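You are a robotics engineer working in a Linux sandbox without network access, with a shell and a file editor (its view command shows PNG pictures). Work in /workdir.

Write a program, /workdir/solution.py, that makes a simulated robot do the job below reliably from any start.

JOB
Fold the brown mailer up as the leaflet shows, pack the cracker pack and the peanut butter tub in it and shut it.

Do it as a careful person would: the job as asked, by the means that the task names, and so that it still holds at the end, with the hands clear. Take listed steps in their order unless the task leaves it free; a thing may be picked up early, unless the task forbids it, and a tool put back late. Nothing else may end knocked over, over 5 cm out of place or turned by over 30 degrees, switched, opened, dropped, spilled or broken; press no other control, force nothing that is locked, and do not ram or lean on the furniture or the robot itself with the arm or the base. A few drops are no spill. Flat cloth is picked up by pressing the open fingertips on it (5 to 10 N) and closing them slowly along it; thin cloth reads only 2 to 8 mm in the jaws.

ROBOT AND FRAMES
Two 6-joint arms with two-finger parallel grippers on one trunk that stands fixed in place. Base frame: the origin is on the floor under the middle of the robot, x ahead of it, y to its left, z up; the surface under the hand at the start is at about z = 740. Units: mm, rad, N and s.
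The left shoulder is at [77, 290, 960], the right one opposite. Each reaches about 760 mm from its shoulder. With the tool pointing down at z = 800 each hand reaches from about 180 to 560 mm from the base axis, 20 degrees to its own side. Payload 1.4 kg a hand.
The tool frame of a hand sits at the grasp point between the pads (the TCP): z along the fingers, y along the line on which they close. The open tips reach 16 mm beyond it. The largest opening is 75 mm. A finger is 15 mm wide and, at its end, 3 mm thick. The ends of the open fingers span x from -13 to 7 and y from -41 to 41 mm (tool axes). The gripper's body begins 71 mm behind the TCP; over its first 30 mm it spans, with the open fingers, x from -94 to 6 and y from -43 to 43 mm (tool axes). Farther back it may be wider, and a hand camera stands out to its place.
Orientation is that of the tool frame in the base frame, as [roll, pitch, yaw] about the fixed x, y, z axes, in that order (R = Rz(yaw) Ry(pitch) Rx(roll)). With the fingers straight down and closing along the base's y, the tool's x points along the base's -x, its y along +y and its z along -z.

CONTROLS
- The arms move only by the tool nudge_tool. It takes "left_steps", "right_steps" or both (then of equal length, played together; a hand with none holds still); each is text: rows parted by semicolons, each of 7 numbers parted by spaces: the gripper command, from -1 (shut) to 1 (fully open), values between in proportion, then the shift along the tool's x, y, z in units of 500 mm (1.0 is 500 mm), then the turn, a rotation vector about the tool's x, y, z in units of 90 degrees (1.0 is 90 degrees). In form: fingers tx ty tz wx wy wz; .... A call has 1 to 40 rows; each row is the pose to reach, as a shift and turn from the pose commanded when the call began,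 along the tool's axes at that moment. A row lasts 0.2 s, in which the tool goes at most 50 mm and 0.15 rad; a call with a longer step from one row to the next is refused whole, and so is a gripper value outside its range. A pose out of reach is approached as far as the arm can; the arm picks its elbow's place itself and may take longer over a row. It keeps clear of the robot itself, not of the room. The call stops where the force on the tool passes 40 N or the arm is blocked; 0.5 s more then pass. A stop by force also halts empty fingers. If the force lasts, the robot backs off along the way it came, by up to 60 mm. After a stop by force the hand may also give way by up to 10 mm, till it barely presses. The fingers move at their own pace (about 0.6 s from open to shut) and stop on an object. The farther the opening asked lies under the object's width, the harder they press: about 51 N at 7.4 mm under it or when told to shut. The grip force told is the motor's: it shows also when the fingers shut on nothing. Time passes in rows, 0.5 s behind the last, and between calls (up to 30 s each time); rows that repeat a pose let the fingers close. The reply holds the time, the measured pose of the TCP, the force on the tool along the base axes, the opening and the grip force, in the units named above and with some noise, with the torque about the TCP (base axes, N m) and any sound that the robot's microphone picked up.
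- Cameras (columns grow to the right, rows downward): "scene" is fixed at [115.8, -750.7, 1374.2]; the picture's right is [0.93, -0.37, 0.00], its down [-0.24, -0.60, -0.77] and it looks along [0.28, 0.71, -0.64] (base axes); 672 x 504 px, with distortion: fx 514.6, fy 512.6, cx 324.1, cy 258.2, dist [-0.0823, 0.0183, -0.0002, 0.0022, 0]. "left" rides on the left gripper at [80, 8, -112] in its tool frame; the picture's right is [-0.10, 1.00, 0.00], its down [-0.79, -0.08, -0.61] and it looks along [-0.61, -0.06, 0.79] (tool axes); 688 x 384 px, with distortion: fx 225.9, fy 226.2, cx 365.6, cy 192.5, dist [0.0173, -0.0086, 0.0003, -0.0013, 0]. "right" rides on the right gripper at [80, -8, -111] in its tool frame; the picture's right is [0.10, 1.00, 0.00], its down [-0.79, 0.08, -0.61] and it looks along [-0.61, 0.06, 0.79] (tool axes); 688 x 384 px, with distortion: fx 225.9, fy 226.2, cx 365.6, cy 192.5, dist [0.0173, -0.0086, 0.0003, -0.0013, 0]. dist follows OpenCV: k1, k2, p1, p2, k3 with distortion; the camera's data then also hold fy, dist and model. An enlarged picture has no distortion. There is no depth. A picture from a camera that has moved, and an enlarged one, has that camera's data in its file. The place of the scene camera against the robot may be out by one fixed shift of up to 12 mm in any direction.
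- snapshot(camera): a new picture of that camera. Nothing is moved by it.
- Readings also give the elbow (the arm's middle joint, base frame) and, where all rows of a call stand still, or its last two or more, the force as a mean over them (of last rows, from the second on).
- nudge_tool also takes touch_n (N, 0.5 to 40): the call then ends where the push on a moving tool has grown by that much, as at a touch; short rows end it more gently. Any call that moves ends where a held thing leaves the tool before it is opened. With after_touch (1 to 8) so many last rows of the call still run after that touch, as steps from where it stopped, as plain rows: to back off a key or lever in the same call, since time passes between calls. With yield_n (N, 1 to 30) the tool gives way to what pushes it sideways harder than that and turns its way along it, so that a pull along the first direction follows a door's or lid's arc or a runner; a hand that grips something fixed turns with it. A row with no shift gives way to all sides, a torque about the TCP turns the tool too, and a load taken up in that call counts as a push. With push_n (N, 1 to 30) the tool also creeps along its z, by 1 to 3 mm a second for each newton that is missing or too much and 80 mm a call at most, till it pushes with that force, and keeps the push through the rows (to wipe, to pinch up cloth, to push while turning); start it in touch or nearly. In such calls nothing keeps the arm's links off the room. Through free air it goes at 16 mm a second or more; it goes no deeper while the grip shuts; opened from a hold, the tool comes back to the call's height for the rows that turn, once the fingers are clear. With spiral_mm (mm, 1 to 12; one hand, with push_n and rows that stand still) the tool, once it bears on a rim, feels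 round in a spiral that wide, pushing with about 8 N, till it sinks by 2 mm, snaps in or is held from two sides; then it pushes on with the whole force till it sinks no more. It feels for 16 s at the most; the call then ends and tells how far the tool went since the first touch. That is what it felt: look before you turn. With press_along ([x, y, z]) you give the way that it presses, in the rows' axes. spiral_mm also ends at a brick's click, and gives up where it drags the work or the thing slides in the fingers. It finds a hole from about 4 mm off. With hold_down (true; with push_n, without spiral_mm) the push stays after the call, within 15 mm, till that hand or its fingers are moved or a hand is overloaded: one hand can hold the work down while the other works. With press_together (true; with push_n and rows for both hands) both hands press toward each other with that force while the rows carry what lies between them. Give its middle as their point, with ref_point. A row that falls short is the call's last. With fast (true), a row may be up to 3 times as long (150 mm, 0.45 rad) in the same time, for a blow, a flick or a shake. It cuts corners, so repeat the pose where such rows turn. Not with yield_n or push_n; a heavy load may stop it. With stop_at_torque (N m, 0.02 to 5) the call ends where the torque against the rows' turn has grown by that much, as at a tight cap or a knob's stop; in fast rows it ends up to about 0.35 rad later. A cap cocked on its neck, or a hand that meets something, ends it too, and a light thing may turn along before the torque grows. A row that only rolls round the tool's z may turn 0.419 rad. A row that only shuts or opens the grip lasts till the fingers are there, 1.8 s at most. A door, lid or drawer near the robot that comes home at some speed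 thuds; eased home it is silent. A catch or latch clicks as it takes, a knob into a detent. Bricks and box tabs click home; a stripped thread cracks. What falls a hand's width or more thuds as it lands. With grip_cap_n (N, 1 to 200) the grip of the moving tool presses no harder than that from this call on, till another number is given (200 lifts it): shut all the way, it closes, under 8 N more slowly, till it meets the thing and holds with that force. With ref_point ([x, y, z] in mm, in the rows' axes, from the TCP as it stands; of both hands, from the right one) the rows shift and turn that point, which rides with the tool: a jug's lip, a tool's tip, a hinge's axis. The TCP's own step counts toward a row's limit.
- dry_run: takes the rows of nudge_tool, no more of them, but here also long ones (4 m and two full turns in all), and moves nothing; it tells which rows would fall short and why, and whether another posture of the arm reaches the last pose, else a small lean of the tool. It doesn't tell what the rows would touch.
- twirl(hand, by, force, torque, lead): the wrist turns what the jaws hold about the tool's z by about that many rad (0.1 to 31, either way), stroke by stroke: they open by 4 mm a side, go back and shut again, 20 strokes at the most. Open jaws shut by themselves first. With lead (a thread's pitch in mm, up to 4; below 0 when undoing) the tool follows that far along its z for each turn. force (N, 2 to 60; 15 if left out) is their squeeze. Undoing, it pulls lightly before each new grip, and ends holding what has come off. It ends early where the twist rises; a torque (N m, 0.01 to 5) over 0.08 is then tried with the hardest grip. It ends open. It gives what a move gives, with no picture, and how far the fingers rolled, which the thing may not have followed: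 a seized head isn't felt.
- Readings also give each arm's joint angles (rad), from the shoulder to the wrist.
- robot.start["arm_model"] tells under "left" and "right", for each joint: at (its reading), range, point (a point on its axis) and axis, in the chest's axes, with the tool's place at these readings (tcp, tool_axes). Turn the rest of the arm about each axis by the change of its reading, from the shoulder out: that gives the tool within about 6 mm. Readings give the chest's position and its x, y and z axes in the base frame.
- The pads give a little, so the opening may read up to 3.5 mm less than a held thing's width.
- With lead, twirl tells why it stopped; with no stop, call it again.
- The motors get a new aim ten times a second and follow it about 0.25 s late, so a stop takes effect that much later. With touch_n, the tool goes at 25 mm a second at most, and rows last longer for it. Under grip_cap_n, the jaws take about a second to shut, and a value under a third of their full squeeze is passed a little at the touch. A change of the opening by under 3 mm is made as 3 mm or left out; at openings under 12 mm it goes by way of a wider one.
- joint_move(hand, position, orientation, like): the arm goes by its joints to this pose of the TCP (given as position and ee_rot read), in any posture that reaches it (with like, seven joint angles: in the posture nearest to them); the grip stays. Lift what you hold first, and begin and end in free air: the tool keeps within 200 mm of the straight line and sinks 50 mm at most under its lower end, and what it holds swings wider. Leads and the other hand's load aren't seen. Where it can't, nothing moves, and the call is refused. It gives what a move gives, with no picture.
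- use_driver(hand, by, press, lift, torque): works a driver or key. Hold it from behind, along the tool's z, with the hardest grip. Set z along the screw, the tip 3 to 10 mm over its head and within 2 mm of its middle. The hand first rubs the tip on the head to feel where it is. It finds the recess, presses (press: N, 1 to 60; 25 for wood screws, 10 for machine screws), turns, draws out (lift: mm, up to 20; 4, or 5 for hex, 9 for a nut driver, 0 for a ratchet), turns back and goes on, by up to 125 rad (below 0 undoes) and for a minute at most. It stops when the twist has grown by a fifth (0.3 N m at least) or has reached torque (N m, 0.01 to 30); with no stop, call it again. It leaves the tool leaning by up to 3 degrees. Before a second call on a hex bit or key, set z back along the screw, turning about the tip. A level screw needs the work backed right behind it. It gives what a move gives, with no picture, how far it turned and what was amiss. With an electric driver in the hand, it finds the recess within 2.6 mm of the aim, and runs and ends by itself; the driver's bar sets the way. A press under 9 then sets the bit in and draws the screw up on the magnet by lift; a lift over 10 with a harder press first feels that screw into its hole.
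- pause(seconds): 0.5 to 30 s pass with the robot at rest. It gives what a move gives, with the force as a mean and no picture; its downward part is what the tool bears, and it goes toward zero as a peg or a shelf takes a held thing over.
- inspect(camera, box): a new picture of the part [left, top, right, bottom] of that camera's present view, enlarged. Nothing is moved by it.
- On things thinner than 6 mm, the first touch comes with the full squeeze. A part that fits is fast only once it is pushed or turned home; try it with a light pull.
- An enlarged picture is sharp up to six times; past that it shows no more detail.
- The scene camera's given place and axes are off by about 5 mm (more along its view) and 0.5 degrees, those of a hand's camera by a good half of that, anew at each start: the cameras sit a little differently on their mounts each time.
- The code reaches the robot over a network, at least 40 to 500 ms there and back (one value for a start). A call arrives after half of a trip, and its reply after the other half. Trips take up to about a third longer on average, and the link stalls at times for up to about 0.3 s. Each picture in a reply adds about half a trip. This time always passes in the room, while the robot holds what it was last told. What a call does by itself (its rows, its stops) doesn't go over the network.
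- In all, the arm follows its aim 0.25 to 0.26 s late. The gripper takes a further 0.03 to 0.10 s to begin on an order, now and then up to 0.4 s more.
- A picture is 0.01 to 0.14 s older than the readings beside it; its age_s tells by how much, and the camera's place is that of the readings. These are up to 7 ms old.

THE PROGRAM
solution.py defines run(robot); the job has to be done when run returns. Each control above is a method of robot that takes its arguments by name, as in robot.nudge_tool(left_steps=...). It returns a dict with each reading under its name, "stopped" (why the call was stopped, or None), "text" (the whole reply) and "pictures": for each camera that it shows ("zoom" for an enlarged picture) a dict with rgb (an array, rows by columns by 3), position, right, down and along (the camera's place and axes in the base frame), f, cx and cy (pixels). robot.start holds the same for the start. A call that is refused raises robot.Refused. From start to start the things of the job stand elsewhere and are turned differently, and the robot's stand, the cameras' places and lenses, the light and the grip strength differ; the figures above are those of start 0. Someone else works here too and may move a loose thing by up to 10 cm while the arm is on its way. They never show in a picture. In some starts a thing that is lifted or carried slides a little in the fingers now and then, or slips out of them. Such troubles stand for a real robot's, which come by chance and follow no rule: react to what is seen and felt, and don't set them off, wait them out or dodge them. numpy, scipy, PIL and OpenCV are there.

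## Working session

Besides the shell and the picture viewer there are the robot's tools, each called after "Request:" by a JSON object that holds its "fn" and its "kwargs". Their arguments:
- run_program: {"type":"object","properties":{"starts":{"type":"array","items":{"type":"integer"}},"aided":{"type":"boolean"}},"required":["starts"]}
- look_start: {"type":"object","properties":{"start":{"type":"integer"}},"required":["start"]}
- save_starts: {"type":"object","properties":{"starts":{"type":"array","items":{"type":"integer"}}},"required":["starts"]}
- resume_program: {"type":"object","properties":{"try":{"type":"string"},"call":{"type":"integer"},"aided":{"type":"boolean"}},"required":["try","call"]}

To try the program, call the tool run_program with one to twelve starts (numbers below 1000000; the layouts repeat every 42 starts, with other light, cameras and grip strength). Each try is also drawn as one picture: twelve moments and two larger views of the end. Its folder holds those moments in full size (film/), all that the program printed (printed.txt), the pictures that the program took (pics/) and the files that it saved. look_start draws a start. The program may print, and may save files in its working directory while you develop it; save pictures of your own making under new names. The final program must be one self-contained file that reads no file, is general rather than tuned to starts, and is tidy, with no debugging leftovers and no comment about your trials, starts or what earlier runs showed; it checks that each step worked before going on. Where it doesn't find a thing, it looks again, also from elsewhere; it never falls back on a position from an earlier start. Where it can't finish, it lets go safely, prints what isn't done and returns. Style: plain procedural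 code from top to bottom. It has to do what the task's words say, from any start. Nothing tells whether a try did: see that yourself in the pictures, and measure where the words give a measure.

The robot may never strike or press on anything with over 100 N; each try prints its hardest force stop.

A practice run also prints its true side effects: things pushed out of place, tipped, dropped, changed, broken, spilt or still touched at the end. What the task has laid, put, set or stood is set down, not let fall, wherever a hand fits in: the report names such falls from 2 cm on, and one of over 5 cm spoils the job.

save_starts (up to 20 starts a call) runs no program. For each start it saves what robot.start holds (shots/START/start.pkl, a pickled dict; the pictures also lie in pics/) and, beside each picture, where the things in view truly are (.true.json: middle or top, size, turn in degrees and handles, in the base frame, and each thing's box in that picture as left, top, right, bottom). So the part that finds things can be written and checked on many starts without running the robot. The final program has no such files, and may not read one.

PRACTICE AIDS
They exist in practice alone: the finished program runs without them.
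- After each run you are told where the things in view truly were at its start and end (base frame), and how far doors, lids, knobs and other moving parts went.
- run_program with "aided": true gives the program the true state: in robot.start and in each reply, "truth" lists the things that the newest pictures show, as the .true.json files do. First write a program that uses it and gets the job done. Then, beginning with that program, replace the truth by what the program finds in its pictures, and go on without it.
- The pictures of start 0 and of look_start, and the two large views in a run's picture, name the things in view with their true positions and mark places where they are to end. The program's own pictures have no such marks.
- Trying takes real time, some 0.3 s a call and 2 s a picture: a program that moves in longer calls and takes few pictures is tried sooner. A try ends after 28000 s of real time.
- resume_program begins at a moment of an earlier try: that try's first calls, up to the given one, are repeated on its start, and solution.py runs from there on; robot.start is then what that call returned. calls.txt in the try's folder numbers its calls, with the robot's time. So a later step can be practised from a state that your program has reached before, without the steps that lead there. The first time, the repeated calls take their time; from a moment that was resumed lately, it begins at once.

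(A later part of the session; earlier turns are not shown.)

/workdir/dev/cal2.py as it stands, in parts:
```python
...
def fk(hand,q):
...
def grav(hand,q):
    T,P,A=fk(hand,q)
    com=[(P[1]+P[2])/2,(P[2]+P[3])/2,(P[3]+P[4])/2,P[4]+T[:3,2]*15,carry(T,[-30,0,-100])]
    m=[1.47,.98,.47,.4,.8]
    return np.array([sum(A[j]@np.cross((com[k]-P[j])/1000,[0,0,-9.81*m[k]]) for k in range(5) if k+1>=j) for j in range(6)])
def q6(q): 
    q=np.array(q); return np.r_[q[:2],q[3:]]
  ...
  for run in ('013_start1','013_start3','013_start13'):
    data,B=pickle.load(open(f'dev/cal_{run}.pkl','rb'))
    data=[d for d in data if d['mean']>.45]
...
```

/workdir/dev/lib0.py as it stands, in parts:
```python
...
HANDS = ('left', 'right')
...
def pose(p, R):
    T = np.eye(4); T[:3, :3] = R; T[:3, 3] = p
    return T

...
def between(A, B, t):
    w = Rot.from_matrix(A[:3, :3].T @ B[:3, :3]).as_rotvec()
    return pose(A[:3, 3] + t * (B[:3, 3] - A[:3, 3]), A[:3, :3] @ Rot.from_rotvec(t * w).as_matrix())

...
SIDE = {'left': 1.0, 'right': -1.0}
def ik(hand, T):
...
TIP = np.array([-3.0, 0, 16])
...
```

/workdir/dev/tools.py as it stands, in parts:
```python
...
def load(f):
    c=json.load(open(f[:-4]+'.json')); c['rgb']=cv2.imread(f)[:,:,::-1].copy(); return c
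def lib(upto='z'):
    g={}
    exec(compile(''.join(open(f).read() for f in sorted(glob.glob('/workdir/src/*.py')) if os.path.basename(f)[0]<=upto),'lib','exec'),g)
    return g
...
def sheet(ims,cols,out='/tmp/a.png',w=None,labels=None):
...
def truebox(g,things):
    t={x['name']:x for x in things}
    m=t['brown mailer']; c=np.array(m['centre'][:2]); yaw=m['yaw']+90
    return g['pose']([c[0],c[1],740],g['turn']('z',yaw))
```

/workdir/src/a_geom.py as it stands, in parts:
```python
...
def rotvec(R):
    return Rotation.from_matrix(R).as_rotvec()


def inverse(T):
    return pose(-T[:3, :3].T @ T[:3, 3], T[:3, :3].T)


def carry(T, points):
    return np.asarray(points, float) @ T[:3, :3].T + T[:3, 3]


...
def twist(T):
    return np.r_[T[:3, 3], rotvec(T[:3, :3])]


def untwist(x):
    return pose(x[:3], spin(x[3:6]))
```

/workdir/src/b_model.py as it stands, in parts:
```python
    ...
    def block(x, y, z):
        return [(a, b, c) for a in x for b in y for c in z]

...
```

```bash
cd /workdir; cat > dev/cal3.py <<'E'
from cal2 import *
import lib0
np.set_printoptions(precision=2)
def jac(hand,q,T):
    _,P,A=fk(hand,q)
    return np.vstack([np.cross(A,T[:3,3]-P).T,A.T])   # world twist about T origin
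def adj(T):
    R,p=T[:3,:3],T[:3,3]; px=np.array([[0,-p[2],p[1]],[p[2],0,-p[0]],[-p[1],p[0],0]])
    return np.block([[R,px@R],[np.zeros((3,3)),R]])
D=np.pi/180
for run in sys.argv[1:]:
    data,B=pickle.load(open(f'dev/cal_{run}.pkl','rb'))
    data=[d for d in data if d['mean']>.45]
    for d in data:
        d['q6']=q6(d['q']); d['fk']=fk(d['hand'],d['q6'])[0]; d['tau']=grav(d['hand'],d['q6'])
        d['mount']=inverse(d['read'])@d['cam']; d['lag']=lib0.ik(d['hand'],d['cmd'])-d['q6']
        d['L']=np.linalg.cholesky(np.linalg.inv(np.linalg.inv(d['I']+np.diag([1e-4]*3+[1]*3))+np.diag([.4**2]*3+[.002**2]*3))).T
    print(run)
    for mode in ('off mount','off sag mount','off sag mount base','off sag mount base play','off sag mount base play dir','off sag mount base play dir gain'):
        N=42
        def parts(x,h):
            k=3+HANDS.index(h)*N; return x[k:k+N].reshape(-1,6)
        on=lambda n: float(n in mode)
        sig=np.r_[.5,.5,.4,np.tile(np.r_[[4]*6,[1,.3,.3,1,2,2.],[2]*3,[.4]*3,[5]*3,[1]*3,[1]*6,[1]*6,[1]*6],2)]
        def pred(x,d):
            o,c,m,b,pl,di,ga=parts(x,d['hand'])
            dq=D*(o+on('sag')*c*d['tau']+on('play')*pl*np.tanh(d['tau']/.03)+on('dir')*di*np.sign(d['lag'])+on('gain')*ga*(d['q6']-[.5,.5,1.5,.8,1.5,.5]))
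            T=fk(d['hand'],d['q6']+dq)[0]@inverse(d['fk'])@d['read']
            C=pose([60,300*SIDE[d['hand']],960]); T=C@untwist(on('base')*b*[1,1,1,D,D,D])@inverse(C)@T
            return T@d['mount']@untwist(m*[1,1,1,D,D,D])
        def one(x,d):
            Bx=B@untwist([x[0],x[1],0,0,0,D*x[2]])
            return d['L']@twist(inverse(d['T'])@inverse(pred(x,d))@Bx)
        x=np.zeros(len(sig))
        for it in range(2):
            r=np.array([one(x,d) for d in data]); J=np.zeros((len(data),6,len(x)))
            for i,d in enumerate(data):
                k=3+HANDS.index(d['hand'])*N
                for j in [0,1,2]+list(range(k,k+N)):
                    e=np.zeros(len(x)); e[j]=1e-3; J[i,:,j]=(one(x+e,d)-r[i])/1e-3
            dx=np.zeros(len(x)); w=np.ones(len(data))
            for k in range(10):
                A=np.einsum('i,iaj,iak->jk',w,J,J)+np.diag(1/sig**2)
                dx=-np.linalg.solve(A,np.einsum('i,iaj,ia->j',w,J,r)+x/sig**2)
                e=((r+J@dx)**2).sum(1); w=1/(1+e/8)
            x=x+dx
        Bx=B@untwist([x[0],x[1],0,0,0,D*x[2]]); R=[]
        for d in data:
            C=pred(x,d); Ct=Bx@inverse(d['T']); tp=carry(inverse(d['mount']),TIP)
            R.append(np.r_[carry(Ct,tp)-carry(C,tp),np.degrees(rotvec(Ct[:3,:3]@C[:3,:3].T))])
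        print('%-34s'%mode,'chi med %.1f'%np.median(e),'med',np.median(np.abs(R),0),'p85',np.percentile(np.abs(R),85,0))
        if mode in('off sag mount','off sag mount base play dir gain'):
          for h in HANDS: print('   ',h,*parts(x,h)[:3 if len(mode)<20 else 7])
E
time python3 dev/cal3.py 013_start1 013_start3 013_start13
```

```text
013_start1
off mount                          chi med 59.2 med [1.84 1.49 1.25 0.26 0.36 0.18] p85 [4.38 3.89 2.94 1.26 1.27 0.4 ]
off sag mount                      chi med 28.1 med [1.31 1.29 1.15 0.28 0.29 0.18] p85 [3.66 3.6  3.05 1.09 1.54 0.35]
    left [ 0.46 -4.02  2.74 -6.03 -1.71 -1.91] [0.   0.2  0.25 0.12 0.99 2.31] [-0.49  4.25 -3.69  0.1  -0.07  0.03]
    right [-0.12  2.18 -2.08  1.74  1.27 -6.68] [ 0.   -0.06  0.03  0.94 -0.57 -0.06] [ 1.68 -1.04  5.19  0.07  0.1  -0.2 ]
off sag mount base                 chi med 10.5 med [0.84 0.64 0.73 0.23 0.15 0.12] p85 [2.89 3.18 2.26 1.02 1.28 0.39]
off sag mount base play            chi med 12.2 med [0.86 0.72 0.71 0.23 0.16 0.1 ] p85 [3.01 3.19 2.21 1.01 1.28 0.41]
off sag mount base play dir        chi med 14.0 med [0.77 0.58 0.72 0.2  0.12 0.1 ] p85 [3.32 3.1  2.3  0.98 1.31 0.45]
off sag mount base play dir gain   chi med 7.1 med [0.52 0.64 0.54 0.16 0.13 0.1 ] p85 [2.48 3.25 2.6  1.06 1.27 0.43]
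    left [-0.26  1.27  0.89 -5.   -1.9  -1.88] [ 0.   -0.08 -0.01  0.46 -0.35  0.34] [ 0.02  2.11 -1.65 -0.08 -0.12 -0.02] [-15.03   1.78   1.89   0.2   -0.94   0.02] [0.   0.08 0.06 0.01 0.03 0.13] [-0.03 -0.   -0.01 -0.03 -0.01 -0.01] [-0.34  0.   -0.81 -0.49 -0.52  0.01]
    right [ 0.05  2.45 -0.1   0.98  0.39 -7.23] [ 0.   -0.09  0.04 -0.03  1.62 -0.22] [ 0.74 -0.72  2.61  0.15  0.12 -0.1 ] [ 5.31  7.23 -1.16  0.08 -1.44  0.  ] [ 0.    0.15 -0.01  0.08  0.03 -0.09] [-0.01  0.    0.    0.02  0.08 -0.01] [-0.63 -0.2  -0.81 -0.71  0.37 -0.06]
013_start3
off mount                          chi med 19.8 med [1.06 0.97 0.69 0.16 0.19 0.17] p85 [2.21 2.03 1.47 0.36 0.35 0.32]
off sag mount                      chi med 12.5 med [0.73 1.01 0.54 0.15 0.15 0.15] p85 [1.76 1.97 1.24 0.28 0.42 0.29]
    left [ 0.86 -1.8   1.16 -3.09  0.46 -0.19] [0.   0.08 0.16 0.24 0.33 2.03] [ 0.81 -2.28  1.88 -0.06  0.12 -0.02]
    right [-2.07  0.78 -1.61  2.31 -2.19  2.01] [ 0.   -0.02  0.18  0.69  0.79  1.17] [-1.56 -0.15  0.48  0.02  0.11  0.26]
off sag mount base                 chi med 7.6 med [0.49 0.62 0.53 0.14 0.1  0.13] p85 [1.49 1.5  1.14 0.27 0.31 0.25]
off sag mount base play            chi med 7.4 med [0.52 0.66 0.52 0.13 0.1  0.14] p85 [1.52 1.59 1.1  0.26 0.31 0.26]
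off sag mount base play dir        chi med 3.9 med [0.45 0.56 0.49 0.15 0.09 0.08] p85 [1.09 1.53 1.12 0.25 0.27 0.24]
off sag mount base play dir gain   chi med 3.2 med [0.39 0.44 0.26 0.14 0.09 0.07] p85 [0.98 1.42 0.73 0.25 0.23 0.21]
    left [ 0.61 -0.08  0.57 -2.64  0.34 -0.06] [ 0.    0.02  0.05  0.03  0.39 -0.14] [ 1.   -1.34  1.54 -0.05  0.15 -0.03] [-4.5   1.64 -3.16 -0.31 -0.65 -0.04] [ 0.   -0.01  0.04  0.06  0.07 -0.07] [-0.12 -0.03 -0.02 -0.02 -0.09 -0.01] [-0.35 -0.37 -0.54 -0.57  0.03 -0.1 ]
    right [-1.26  1.83 -0.91  1.94 -2.18  2.22] [ 0.   -0.09  0.17  0.24 -0.59  0.38] [-0.8   0.05 -0.89  0.03  0.07  0.15] [ 5.87 -3.17  0.    0.37 -0.52 -0.08] [ 0.    0.11 -0.06  0.03  0.1   0.01] [-0.11 -0.04  0.    0.01 -0.04  0.02] [-0.48  0.05 -0.55 -0.65 -0.46 -0.09]
013_start13
off mount                          chi med 15.1 med [0.82 1.03 0.57 0.15 0.16 0.12] p85 [1.97 2.05 1.83 0.37 0.41 0.28]
off sag mount                      chi med 10.0 med [0.64 0.77 0.65 0.14 0.15 0.11] p85 [1.63 1.8  1.68 0.33 0.37 0.24]
    left [ 0.55 -1.06  0.59 -1.86 -0.13 -1.25] [0.   0.07 0.09 0.34 0.12 2.02] [-1.15  1.93  3.28 -0.08  0.1   0.26]
    right [ 0.01  0.3  -1.12  1.11  1.43  0.76] [0.   0.01 0.13 0.74 0.87 0.34] [ 2.39  0.87 -1.36 -0.17  0.09 -0.2 ]
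off sag mount base                 chi med 8.4 med [0.57 0.84 0.5  0.14 0.12 0.11] p85 [1.33 1.51 1.49 0.24 0.3  0.26]
off sag mount base play            chi med 8.5 med [0.56 0.78 0.51 0.15 0.12 0.1 ] p85 [1.43 1.38 1.4  0.25 0.31 0.27]
off sag mount base play dir        chi med 5.0 med [0.48 0.51 0.42 0.14 0.13 0.08] p85 [1.2  1.56 1.17 0.25 0.28 0.2 ]
off sag mount base play dir gain   chi med 3.3 med [0.38 0.61 0.32 0.13 0.11 0.07] p85 [0.96 1.48 0.96 0.27 0.25 0.13]
    left [ 0.08  1.08 -0.51 -1.56 -0.25 -1.32] [ 0.   -0.04  0.15 -0.22  0.65 -0.09] [-0.92  2.85  3.33 -0.03  0.1   0.21] [-5.38 -0.29 -1.52 -0.2  -0.61 -0.  ] [ 0.    0.07 -0.03  0.03 -0.02  0.  ] [-0.05 -0.02  0.01 -0.01  0.01  0.  ] [-0.42 -0.27 -0.69 -0.92  0.01 -0.04]
    right [ 0.4   0.73 -0.63  0.82  1.16  0.68] [ 0.    0.03  0.09  0.23  0.57 -0.4 ] [ 2.66  0.82 -1.2  -0.22  0.16 -0.16] [ 2.96 -1.2   1.83  0.02 -0.66  0.03] [ 0.    0.05 -0.04  0.14  0.03  0.02] [-0.11 -0.04 -0.01  0.02 -0.07 -0.  ] [-0.64 -0.42 -0.24 -0.25 -0.14 -0.1 ]
real	0m14.736s
user	0m14.845s
sys	0m0.044s
```

```bash
cd /workdir; sed -i "s/        if mode in('off sag mount','off sag mount base play dir gain'):/        if 'gain' in mode and os.environ.get('V'):\n            for d,r_,e_ in zip(data,R,e): print(d['hand'][0],'%.2f %5.0f'%(d['mean'],e_),r_,d['tau'][3:],d['lag']\/D)\n        if 0:/" dev/cal3.py; V=1 python3 dev/cal3.py 013_start1 | tail -56
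```

```text
off sag mount base play dir gain   chi med 7.1 med [0.52 0.64 0.54 0.16 0.13 0.1 ] p85 [2.48 3.25 2.6  1.06 1.27 0.43]
l 0.77    49 [ 0.25  1.64  1.96  0.11 -0.83  0.47] [-0.27  0.16 -0.04] [-0.05 -2.15  3.37 -2.3  -0.26 -0.4 ]
l 0.66     1 [-0.45  0.44 -0.54 -0.11 -0.12  0.01] [ 0.23  0.12 -0.02] [ 0.09 -0.15  0.43  0.17  0.1   0.3 ]
l 0.63  1447 [-8.44 -6.56 -2.65  2.52 -3.29  1.05] [0.44 0.1  0.03] [-0.09 -0.11 -0.04 -0.16 -0.35 -0.11]
l 0.73     1 [-0.37  0.03  0.54 -0.02  0.12 -0.08] [ 0.31  0.29 -0.05] [-0.26 -0.25  0.09 -0.15 -0.21  0.01]
l 0.70     2 [-0.53  0.29  0.03  0.06 -0.1   0.03] [-0.25  0.1  -0.02] [ 0.27 -0.26  0.21 -0.02  0.28  0.21]
l 0.74     5 [ 0.36  0.07  0.18  0.04 -0.23  0.15] [ 0.54 -0.03  0.  ] [ 0.2   0.2  -0.05 -0.26  0.11  0.14]
l 0.68    20 [-0.48 -2.94  0.6   0.43 -0.13  0.21] [ 0.59  0.1  -0.04] [-0.33 -0.42  0.29  0.36 -0.34  0.06]
l 0.49     9 [ 2.2   0.36  1.1  -0.08  0.44  0.08] [-0.54  0.08 -0.01] [-0.06  0.2  -0.09 -0.02  0.17 -0.44]
l 0.57     1 [ 0.14  0.46 -0.72 -0.25  0.01 -0.07] [-0.49  0.13 -0.04] [ 0.01  0.3  -0.02 -0.32 -0.35 -0.13]
l 0.56     1 [-0.52  0.02 -0.28 -0.01 -0.09  0.02] [ 0.29 -0.08  0.02] [ 0.27 -0.18 -0.26  0.21  0.23  0.18]
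l 0.72     4 [ 0.68  0.15 -0.15 -0.08 -0.08  0.05] [ 0.53  0.36 -0.07] [-0.08 -0.13  0.07 -0.01 -0.39  0.2 ]
l 0.71     3 [-0.74  0.35 -0.35 -0.12  0.01 -0.02] [-0.14  0.32 -0.06] [ 0.19  0.47 -0.47 -0.26  0.31  0.3 ]
l 0.60     6 [-0.72 -0.85  0.98  0.16  0.05  0.03] [ 0.1  -0.05  0.01] [-0.08  0.31 -0.12 -0.03  0.09  0.07]
l 0.53     0 [-0.85 -0.43 -0.46 -0.06 -0.15  0.1 ] [-0.31  0.15 -0.04] [ 0.1   0.28 -0.16  0.21 -0.28 -0.42]
l 0.77     1 [-0.08 -0.12  0.23 -0.07 -0.01 -0.13] [ 0.39  0.37 -0.07] [ 0.14 -0.2   0.26 -0.39  0.3   0.51]
l 0.64   439 [ 5.56  0.2  -6.58 -0.04  2.91  0.14] [-0.33  0.14 -0.04] [ 0.07  0.56 -0.29  0.39  0.29 -0.04]
l 0.68     1 [-0.13 -0.05 -0.02  0.16 -0.15  0.05] [ 0.19  0.04 -0.01] [ 0.17 -0.08 -0.1  -0.04  0.15  0.07]
l 0.65   232 [ 1.06 -2.71 -4.93  1.62  1.52 -0.43] [ 0.44 -0.27  0.05] [-0.38 -0.32  0.25 -0.17 -0.18 -0.55]
l 0.60  1717 [ -0.16 -19.22  -0.1    9.79  -0.     0.03] [-0.54 -0.05 -0.03] [-0.14  0.24 -0.18 -0.17 -0.17 -0.18]
l 0.73    18 [ 0.21 -0.14  1.41  0.27  0.62 -0.07] [ 0.26  0.02 -0.  ] [ 0.28  0.01  0.18 -0.52  0.56  0.35]
l 0.55    15 [-0.82  0.55 -0.56 -0.23  0.22 -0.28] [-0.05  0.41 -0.06] [ 0.11  0.38 -0.3  -0.2  -0.3   0.32]
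l 0.54  2201 [-12.35 -21.36 -24.01  -2.47  -4.39   5.22] [ 0.02  0.12 -0.01] [ 0.03 -0.33  0.49 -0.51  0.04 -0.37]
l 0.73     2 [-0.2  -0.64  0.56  0.13  0.03  0.07] [ 0.48  0.27 -0.06] [-0.09 -0.24 -0.05  0.02  0.15  0.11]
l 0.68     1 [ 0.26  0.76  0.31 -0.09  0.   -0.04] [ 0.38  0.32 -0.06] [ 0.43  0.19 -0.85  0.72 -0.06  0.38]
l 0.69    82 [ 4.88  3.28  0.39 -0.93  1.28 -0.75] [ 0.3   0.22 -0.04] [-0.08 -0.16 -0.11  0.25  0.03 -0.35]
l 0.64   468 [ -3.69  -3.44 -11.39  -0.79   1.4    0.69] [ 0.22 -0.16  0.03] [-0.15  0.76 -0.96  0.1   0.22 -0.08]
l 0.60    55 [ 1.76  1.28 -2.12 -1.66  1.11 -0.31] [ 0.76 -0.07  0.05] [ 1.03 -0.4   0.38  0.08  0.47  0.49]
l 0.74     1 [ 0.38  0.2  -0.22 -0.02 -0.03  0.04] [-0.51  0.28 -0.07] [-0.04  0.48 -0.44 -0.03 -0.31  0.38]
r 0.68    13 [ 0.56 -1.84  0.08  0.52 -0.06  0.11] [ 0.63 -0.07  0.02] [ 0.01  1.46 -1.17 -0.3  -0.13 -0.33]
r 0.51     2 [-0.14  0.03  0.44 -0.09  0.06 -0.1 ] [ 0.08  0.34 -0.04] [-0.15  0.35 -0.11 -0.03 -0.48  0.36]
r 0.56   119 [ 1.72  2.6   2.68 -1.69  1.35  0.39] [-0.17 -0.01 -0.01] [ 0.42  0.05 -0.29 -0.    0.14  0.2 ]
r 0.74    17 [-0.94  0.44  0.08  0.15 -0.07  0.34] [ 0.03  0.25 -0.04] [-0.2   0.33  0.05 -0.39 -0.15 -0.18]
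r 0.71     5 [-0.01  0.21  0.63  0.1   0.38  0.15] [ 0.44  0.38 -0.07] [-0.13  0.33 -0.02 -0.02  0.15  0.08]
r 0.59     5 [ 0.31 -0.4   0.67  0.11  0.25 -0.09] [-0.05  0.28 -0.03] [-0.19  0.11 -0.27 -0.34  0.23  0.08]
r 0.56    11 [ 0.67 -1.35 -0.99  0.46 -0.02 -0.11] [ 0.07  0.07 -0.01] [-0.15 -0.35 -0.42  0.23  0.09 -0.51]
r 0.69    30 [-0.47  1.92  0.85 -1.08  0.01 -0.66] [ 0.49  0.06 -0.01] [ 0.03  0.37 -0.42 -0.05 -0.38 -0.55]
r 0.62     7 [-0.61 -0.67 -0.53  0.37 -0.17  0.24] [ 0.22  0.13 -0.02] [-0.1  -0.22 -0.32  0.56 -0.25 -0.12]
r 0.59   184 [ 2.86  4.19  0.89 -2.05  1.82  0.09] [ 0.02  0.18 -0.03] [-0.17  0.74 -1.35  1.14 -0.13 -0.02]
r 0.61   250 [-0.69  5.88 -3.66 -2.52  1.16 -0.73] [ 0.26 -0.12  0.02] [ 0.07  4.5  -7.92  4.6   0.2   0.23]
r 0.62   295 [ 4.    4.55  2.94  0.44 -0.38  0.03] [ 0.41 -0.1   0.02] [-0.26 -0.06  0.43 -0.19 -0.38 -0.31]
r 0.71    11 [ 0.86 -0.27  0.84 -0.13  0.46  0.02] [ 0.3  -0.2   0.04] [ 0.27  0.21 -0.01 -0.23  0.32  0.45]
r 0.70     4 [-0.32  0.68  0.22 -0.06 -0.23  0.08] [ 0.28  0.11 -0.02] [ 0.04 -0.18  0.38  0.16 -0.14  0.55]
r 0.63     6 [-0.59  0.83  0.01 -0.13 -0.15  0.14] [-0.17  0.11  0.01] [ 0.09 -0.73  0.63 -0.33  0.04  0.32]
r 0.62     7 [-0.48  0.24 -1.03  0.2   0.05  0.12] [-0.01 -0.11  0.02] [-0.11 -0.65  0.26 -0.08 -0.11 -0.12]
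r 0.75     5 [-0.15  0.65 -0.05 -0.16 -0.06 -0.11] [ 0.25 -0.    0.  ] [ 0.24 -0.87  0.46 -0.25  0.12  0.66]
r 0.53    12 [-0.85  0.42  0.02 -0.43 -0.05 -0.02] [-0.07  0.26 -0.04] [ 0.04  0.19  0.07 -0.15 -0.37  0.68]
r 0.66     8 [ 0.26 -1.07 -0.45  0.3  -0.04 -0.19] [ 0.31 -0.1   0.02] [ 0.16 -0.25  0.99 -0.43  0.3  -0.02]
r 0.68    33 [-2.52  1.03 -0.38  0.06 -0.16  0.04] [ 0.24  0.09 -0.  ] [ 0.11 -0.53  0.39  0.07 -0.12  0.04]
r 0.65   490 [-6.71  5.56 -8.64 -0.77  1.43 -1.4 ] [ 0.49 -0.02  0.01] [ 0.05 -0.99  2.05 -0.88  0.25  0.02]
r 0.72     1 [-0.17 -0.25 -0.06  0.03 -0.09  0.04] [ 0.68  0.16 -0.05] [ 0.02  0.14  0.01 -0.07 -0.05  0.17]
r 0.65     2 [ 0.43  0.22  0.25 -0.14  0.13 -0.03] [ 0.17  0.38 -0.06] [ 0.09 -0.03 -0.45  0.26 -0.13  0.22]
r 0.65     3 [-0.34 -0.77  0.26 -0.01 -0.1  -0.09] [-0.01  0.26 -0.05] [-0.03  0.93 -1.52  1.17  0.04 -0.33]
r 0.57     8 [-0.09  0.95 -0.3  -0.42 -0.1   0.05] [-0.17  0.17 -0.03] [ 0.28 -0.5   0.07 -0.18 -0.09  0.19]
r 0.51     4 [ 0.51 -0.63  0.12  0.12 -0.05 -0.11] [-0.16  0.28 -0.03] [-0.25  0.35  0.14 -0.1  -0.31  0.18]
r 0.70     7 [ 0.42 -0.54 -0.81  0.25  0.11 -0.1 ] [-0.17  0.07 -0.02] [ 0.13 -0.86  0.75 -0.61  0.38 -0.3 ]
```

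```bash
cd /workdir; cat > /tmp/t.py <<'E'
import sys; sys.path.insert(0,'dev')
from cal2 import *
import lib0
np.set_printoptions(precision=2)
for run in ('013_start1','013_start3','013_start13'):
    data,B=pickle.load(open(f'dev/cal_{run}.pkl','rb'))
    X=[];Y=[];L=[]
    prev={}
    for d in data:
        h=d['hand']; q=lib0.ik(h,d['read']); qc=lib0.ik(h,d['cmd']); T,P,A=fk(h,q)
        J=np.vstack([np.cross(A,(T[:3,3]-P)/1000).T,A.T])
        if h in prev and abs(qc-q).max()<.015:
            X.append((-np.linalg.inv(J.T)*(qc-q))[:3]); Y.append(d['force'])
            before=lib0.ik(h,between(prev[h],d['cmd'],.9))
            L.append(np.r_[np.degrees(qc-q),np.sign(qc-before)*(abs(qc-before)>.01)])
        prev[h]=d['cmd']
    X=np.vstack(X);Y=np.concatenate(Y);L=np.array(L)
    k=np.linalg.lstsq(X,Y,rcond=None)[0]
    print(k,np.std(Y-X@k),np.std(Y))
    for j in range(6):
        c=np.polyfit(L[:,6+j],L[:,j],1); print('  j',j+1,c,'res %.2f'%np.std(L[:,j]-np.polyval(c,L[:,6+j])),end='')
    print()
E
python3 /tmp/t.py; tail -5 runs/013_start1/calls.txt | cut -c1-200; ls -la --time-style=full-iso runs/013_start*/cal.pkl runs/013_start1/solution.py
```

```text
[  4.78  56.94 -13.36   2.45  33.21  -1.92] 2.723893073518088 2.836424457605685
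  j 1 [0.11 0.01] res 0.17  j 2 [ 0.29 -0.04] res 0.23  j 3 [ 0.13 -0.  ] res 0.25  j 4 [ 0.06 -0.06] res 0.24  j 5 [ 0.22 -0.04] res 0.17  j 6 [0.21 0.06] res 0.22
[39.78 52.3  13.86 -0.12 -5.02 -9.17] 2.8219818810757027 3.0605249164679926
  j 1 [0.14 0.03] res 0.12  j 2 [ 0.36 -0.04] res 0.23  j 3 [ 0.21 -0.08] res 0.27  j 4 [0.16 0.05] res 0.22  j 5 [ 0.26 -0.  ] res 0.17  j 6 [ 0.21 -0.  ] res 0.16
[ 23.7   67.27  10.47 -22.71  18.5  -20.  ] 3.1614784912842553 3.430392235586268
  j 1 [0.14 0.01] res 0.13  j 2 [ 0.28 -0.12] res 0.28  j 3 [0.12 0.06] res 0.32  j 4 [ 0.14 -0.03] res 0.28  j 5 [ 0.25 -0.03] res 0.13  j 6 [ 0.2  -0.01] res 0.13
111 192.8 s nudge_tool
112 193.4 s snapshot
113 196.0 s nudge_tool
114 196.5 s snapshot
115 199.5 s nudge_tool
-rw-r--r-- 1 agent agent 44438397 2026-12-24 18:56:31.492731817 +0000 runs/013_start1/cal.pkl
-rw-r--r-- 1 agent agent     7499 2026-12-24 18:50:17.859098225 +0000 runs/013_start1/solution.py
-rw-r--r-- 1 agent agent 44438396 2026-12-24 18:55:26.432729439 +0000 runs/013_start13/cal.pkl
-rw-r--r-- 1 agent agent 44438396 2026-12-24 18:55:21.240729249 +0000 runs/013_start3/cal.pkl
```

```bash
cd /workdir; cat > /tmp/t.py <<'E'
import sys; sys.path.insert(0,'dev')
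from tools import *
g=lib()
ims=[]
for k in range(20):
    t={}
    for c in ('scene','left','right'):
        for x in json.load(open(f'shots/{k}/pics/000_{c}.true.json'))['things']: t[x['name']]=x
    B=g['truebox'](t) if 0 else truebox(g,list(t.values()))
    loc=lambda n: g['carry'](g['inverse'](B),t[n]['centre'])[:2] if n in t else None
    sc=json.load(open(f'shots/{k}/pics/000_scene.json'))
    print(k,B[:2,3],t['brown mailer']['yaw']+90,'pack',t.get('cracker pack',{}).get('centre'),loc('cracker pack'),'tub',t.get('peanut butter tub',{}).get('centre'),loc('peanut butter tub'),np.round(sc['position']),[n for n in t if 'mailer' not in n and n not in('cracker pack','peanut butter tub')])
    v=g['prepare'](load(f'shots/{k}/pics/000_scene.png'))
    X,Y=np.meshgrid(np.arange(900,50,-3.),np.arange(650,-650,-3.),indexing='ij')
    P=np.dstack([X,Y,0*X+740])
    ims.append(g['sample'](v['rgb'],g['pixels'](v,g['carry'](g['inverse'](v['pose']),P))))
sheet(ims,4,labels=range(20))
E
python3 /tmp/t.py
```

```text
0 [274. -44.] -1.0 pack [374.0, -379.0, 749.0] [ 105.8 -333.2] tub [359.0, 306.0, 752.0] [ 78.9 351.4] [ 116. -751. 1374.] []
1 [350.  84.] 2.0 pack [416.0, -354.0, 749.0] [  50.7 -440. ] tub [471.0, 325.0, 752.0] [129.3 236.6] [ 366. -707. 1472.] []
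2 [322.  39.] -18.0 pack [401.0, -286.0, 749.0] [ 175.6 -284.7] tub [427.0, 340.0, 752.0] [  6.8 318.7] [ 131.  569. 1522.] []
3 [360. -91.] 13.0 pack [471.0, -479.0, 749.0] [  20.9 -403. ] tub [479.0, 244.0, 752.0] [191.3 299.6] [ 258. -853. 1365.] []
4 [376.  96.] -8.0 pack [528.0, -313.0, 749.0] [ 207.4 -383.9] tub [520.0, 369.0, 752.0] [104.6 290.4] [ 284.  508. 1609.] []
5 [361.  54.] 14.0 pack [479.0, -313.0, 749.0] [  25.7 -384.6] tub [466.0, 395.0, 752.0] [184.4 305.5] [  36.  672. 1380.] []
6 [390.  78.] -9.0 pack [444.0, -242.0, 749.0] [ 103.4 -307.6] tub [437.0, 383.0, 752.0] [ -1.3 308.6] [ -596. -1367.  2100.] []
7 [313.  48.] 21.0 pack [407.0, -247.0, 749.0] [ -18.  -309.1] tub [392.0, 415.0, 752.0] [205.3 314.3] [ 154.  741. 1903.] []
8 [ 440. -165.] -37.0 pack [516.0, -529.0, 749.0] [ 279.8 -245. ] tub [531.0, 210.0, 752.0] [-153.   354.3] [   7.  379. 1591.] []
9 [321.  -8.] 24.0 pack [422.0, -429.0, 749.0] [ -79.  -425.7] tub [402.0, 274.0, 752.0] [188.7 224.7] [  147. -1105.  1590.] []
10 [309. -25.] 32.0 pack [426.0, -326.0, 749.0] [ -60.3 -317.3] tub [395.0, 332.0, 752.0] [262.1 257.2] [ 196.  638. 1474.] []
11 [426.   3.] 33.0 pack [443.0, -452.0, 749.0] [-233.6 -390.9] tub [451.0, 248.0, 752.0] [154.4 191.9] [ -54. -995. 1622.] []
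12 [365. -39.] -33.0 pack [425.0, -411.0, 749.0] [ 252.9 -279.3] tub [357.0, 249.0, 752.0] [-163.6  237.2] [  16.  514. 1400.] ['orange t-shirt']
13 [415.  16.] 18.0 pack [529.0, -336.0, 749.0] [  -0.4 -370. ] tub [468.0, 410.0, 752.0] [172.2 358.3] [ 426.  647. 1628.] []
14 [380. -71.] 11.0 pack [527.0, -400.0, 749.0] [  81.5 -351. ] tub [514.0, 230.0, 752.0] [189.  269.9] [ 389. -794. 1522.] ['orange t-shirt']
15 [282. 111.] 1.0 pack [382.0, -316.0, 749.0] [  92.5 -428.7] tub [363.0, 412.0, 752.0] [ 86.2 299.5] [ -31. -512. 1566.] ['orange t-shirt']
16 [317. -63.] -31.0 pack [428.0, -468.0, 749.0] [ 303.7 -290. ] tub [460.0, 274.0, 752.0] [-51.  362.5] [   28. -1047.  1618.] []
17 [325.  25.] 11.0 pack [478.0, -321.0, 749.0] [  84.2 -368.8] tub [433.0, 307.0, 752.0] [159.8 256.2] [ 125.  575. 1440.] []
18 [443.  67.] 39.0 pack [488.0, -254.0, 749.0] [-167.  -277.8] tub [482.0, 360.0, 752.0] [214.7 203.2] [  45.  635. 1384.] []
19 [282.  46.] 5.0 pack [388.0, -326.0, 749.0] [  73.2 -379.8] tub [380.0, 394.0, 752.0] [128.  338.1] [ 238.  615. 1597.] []
```

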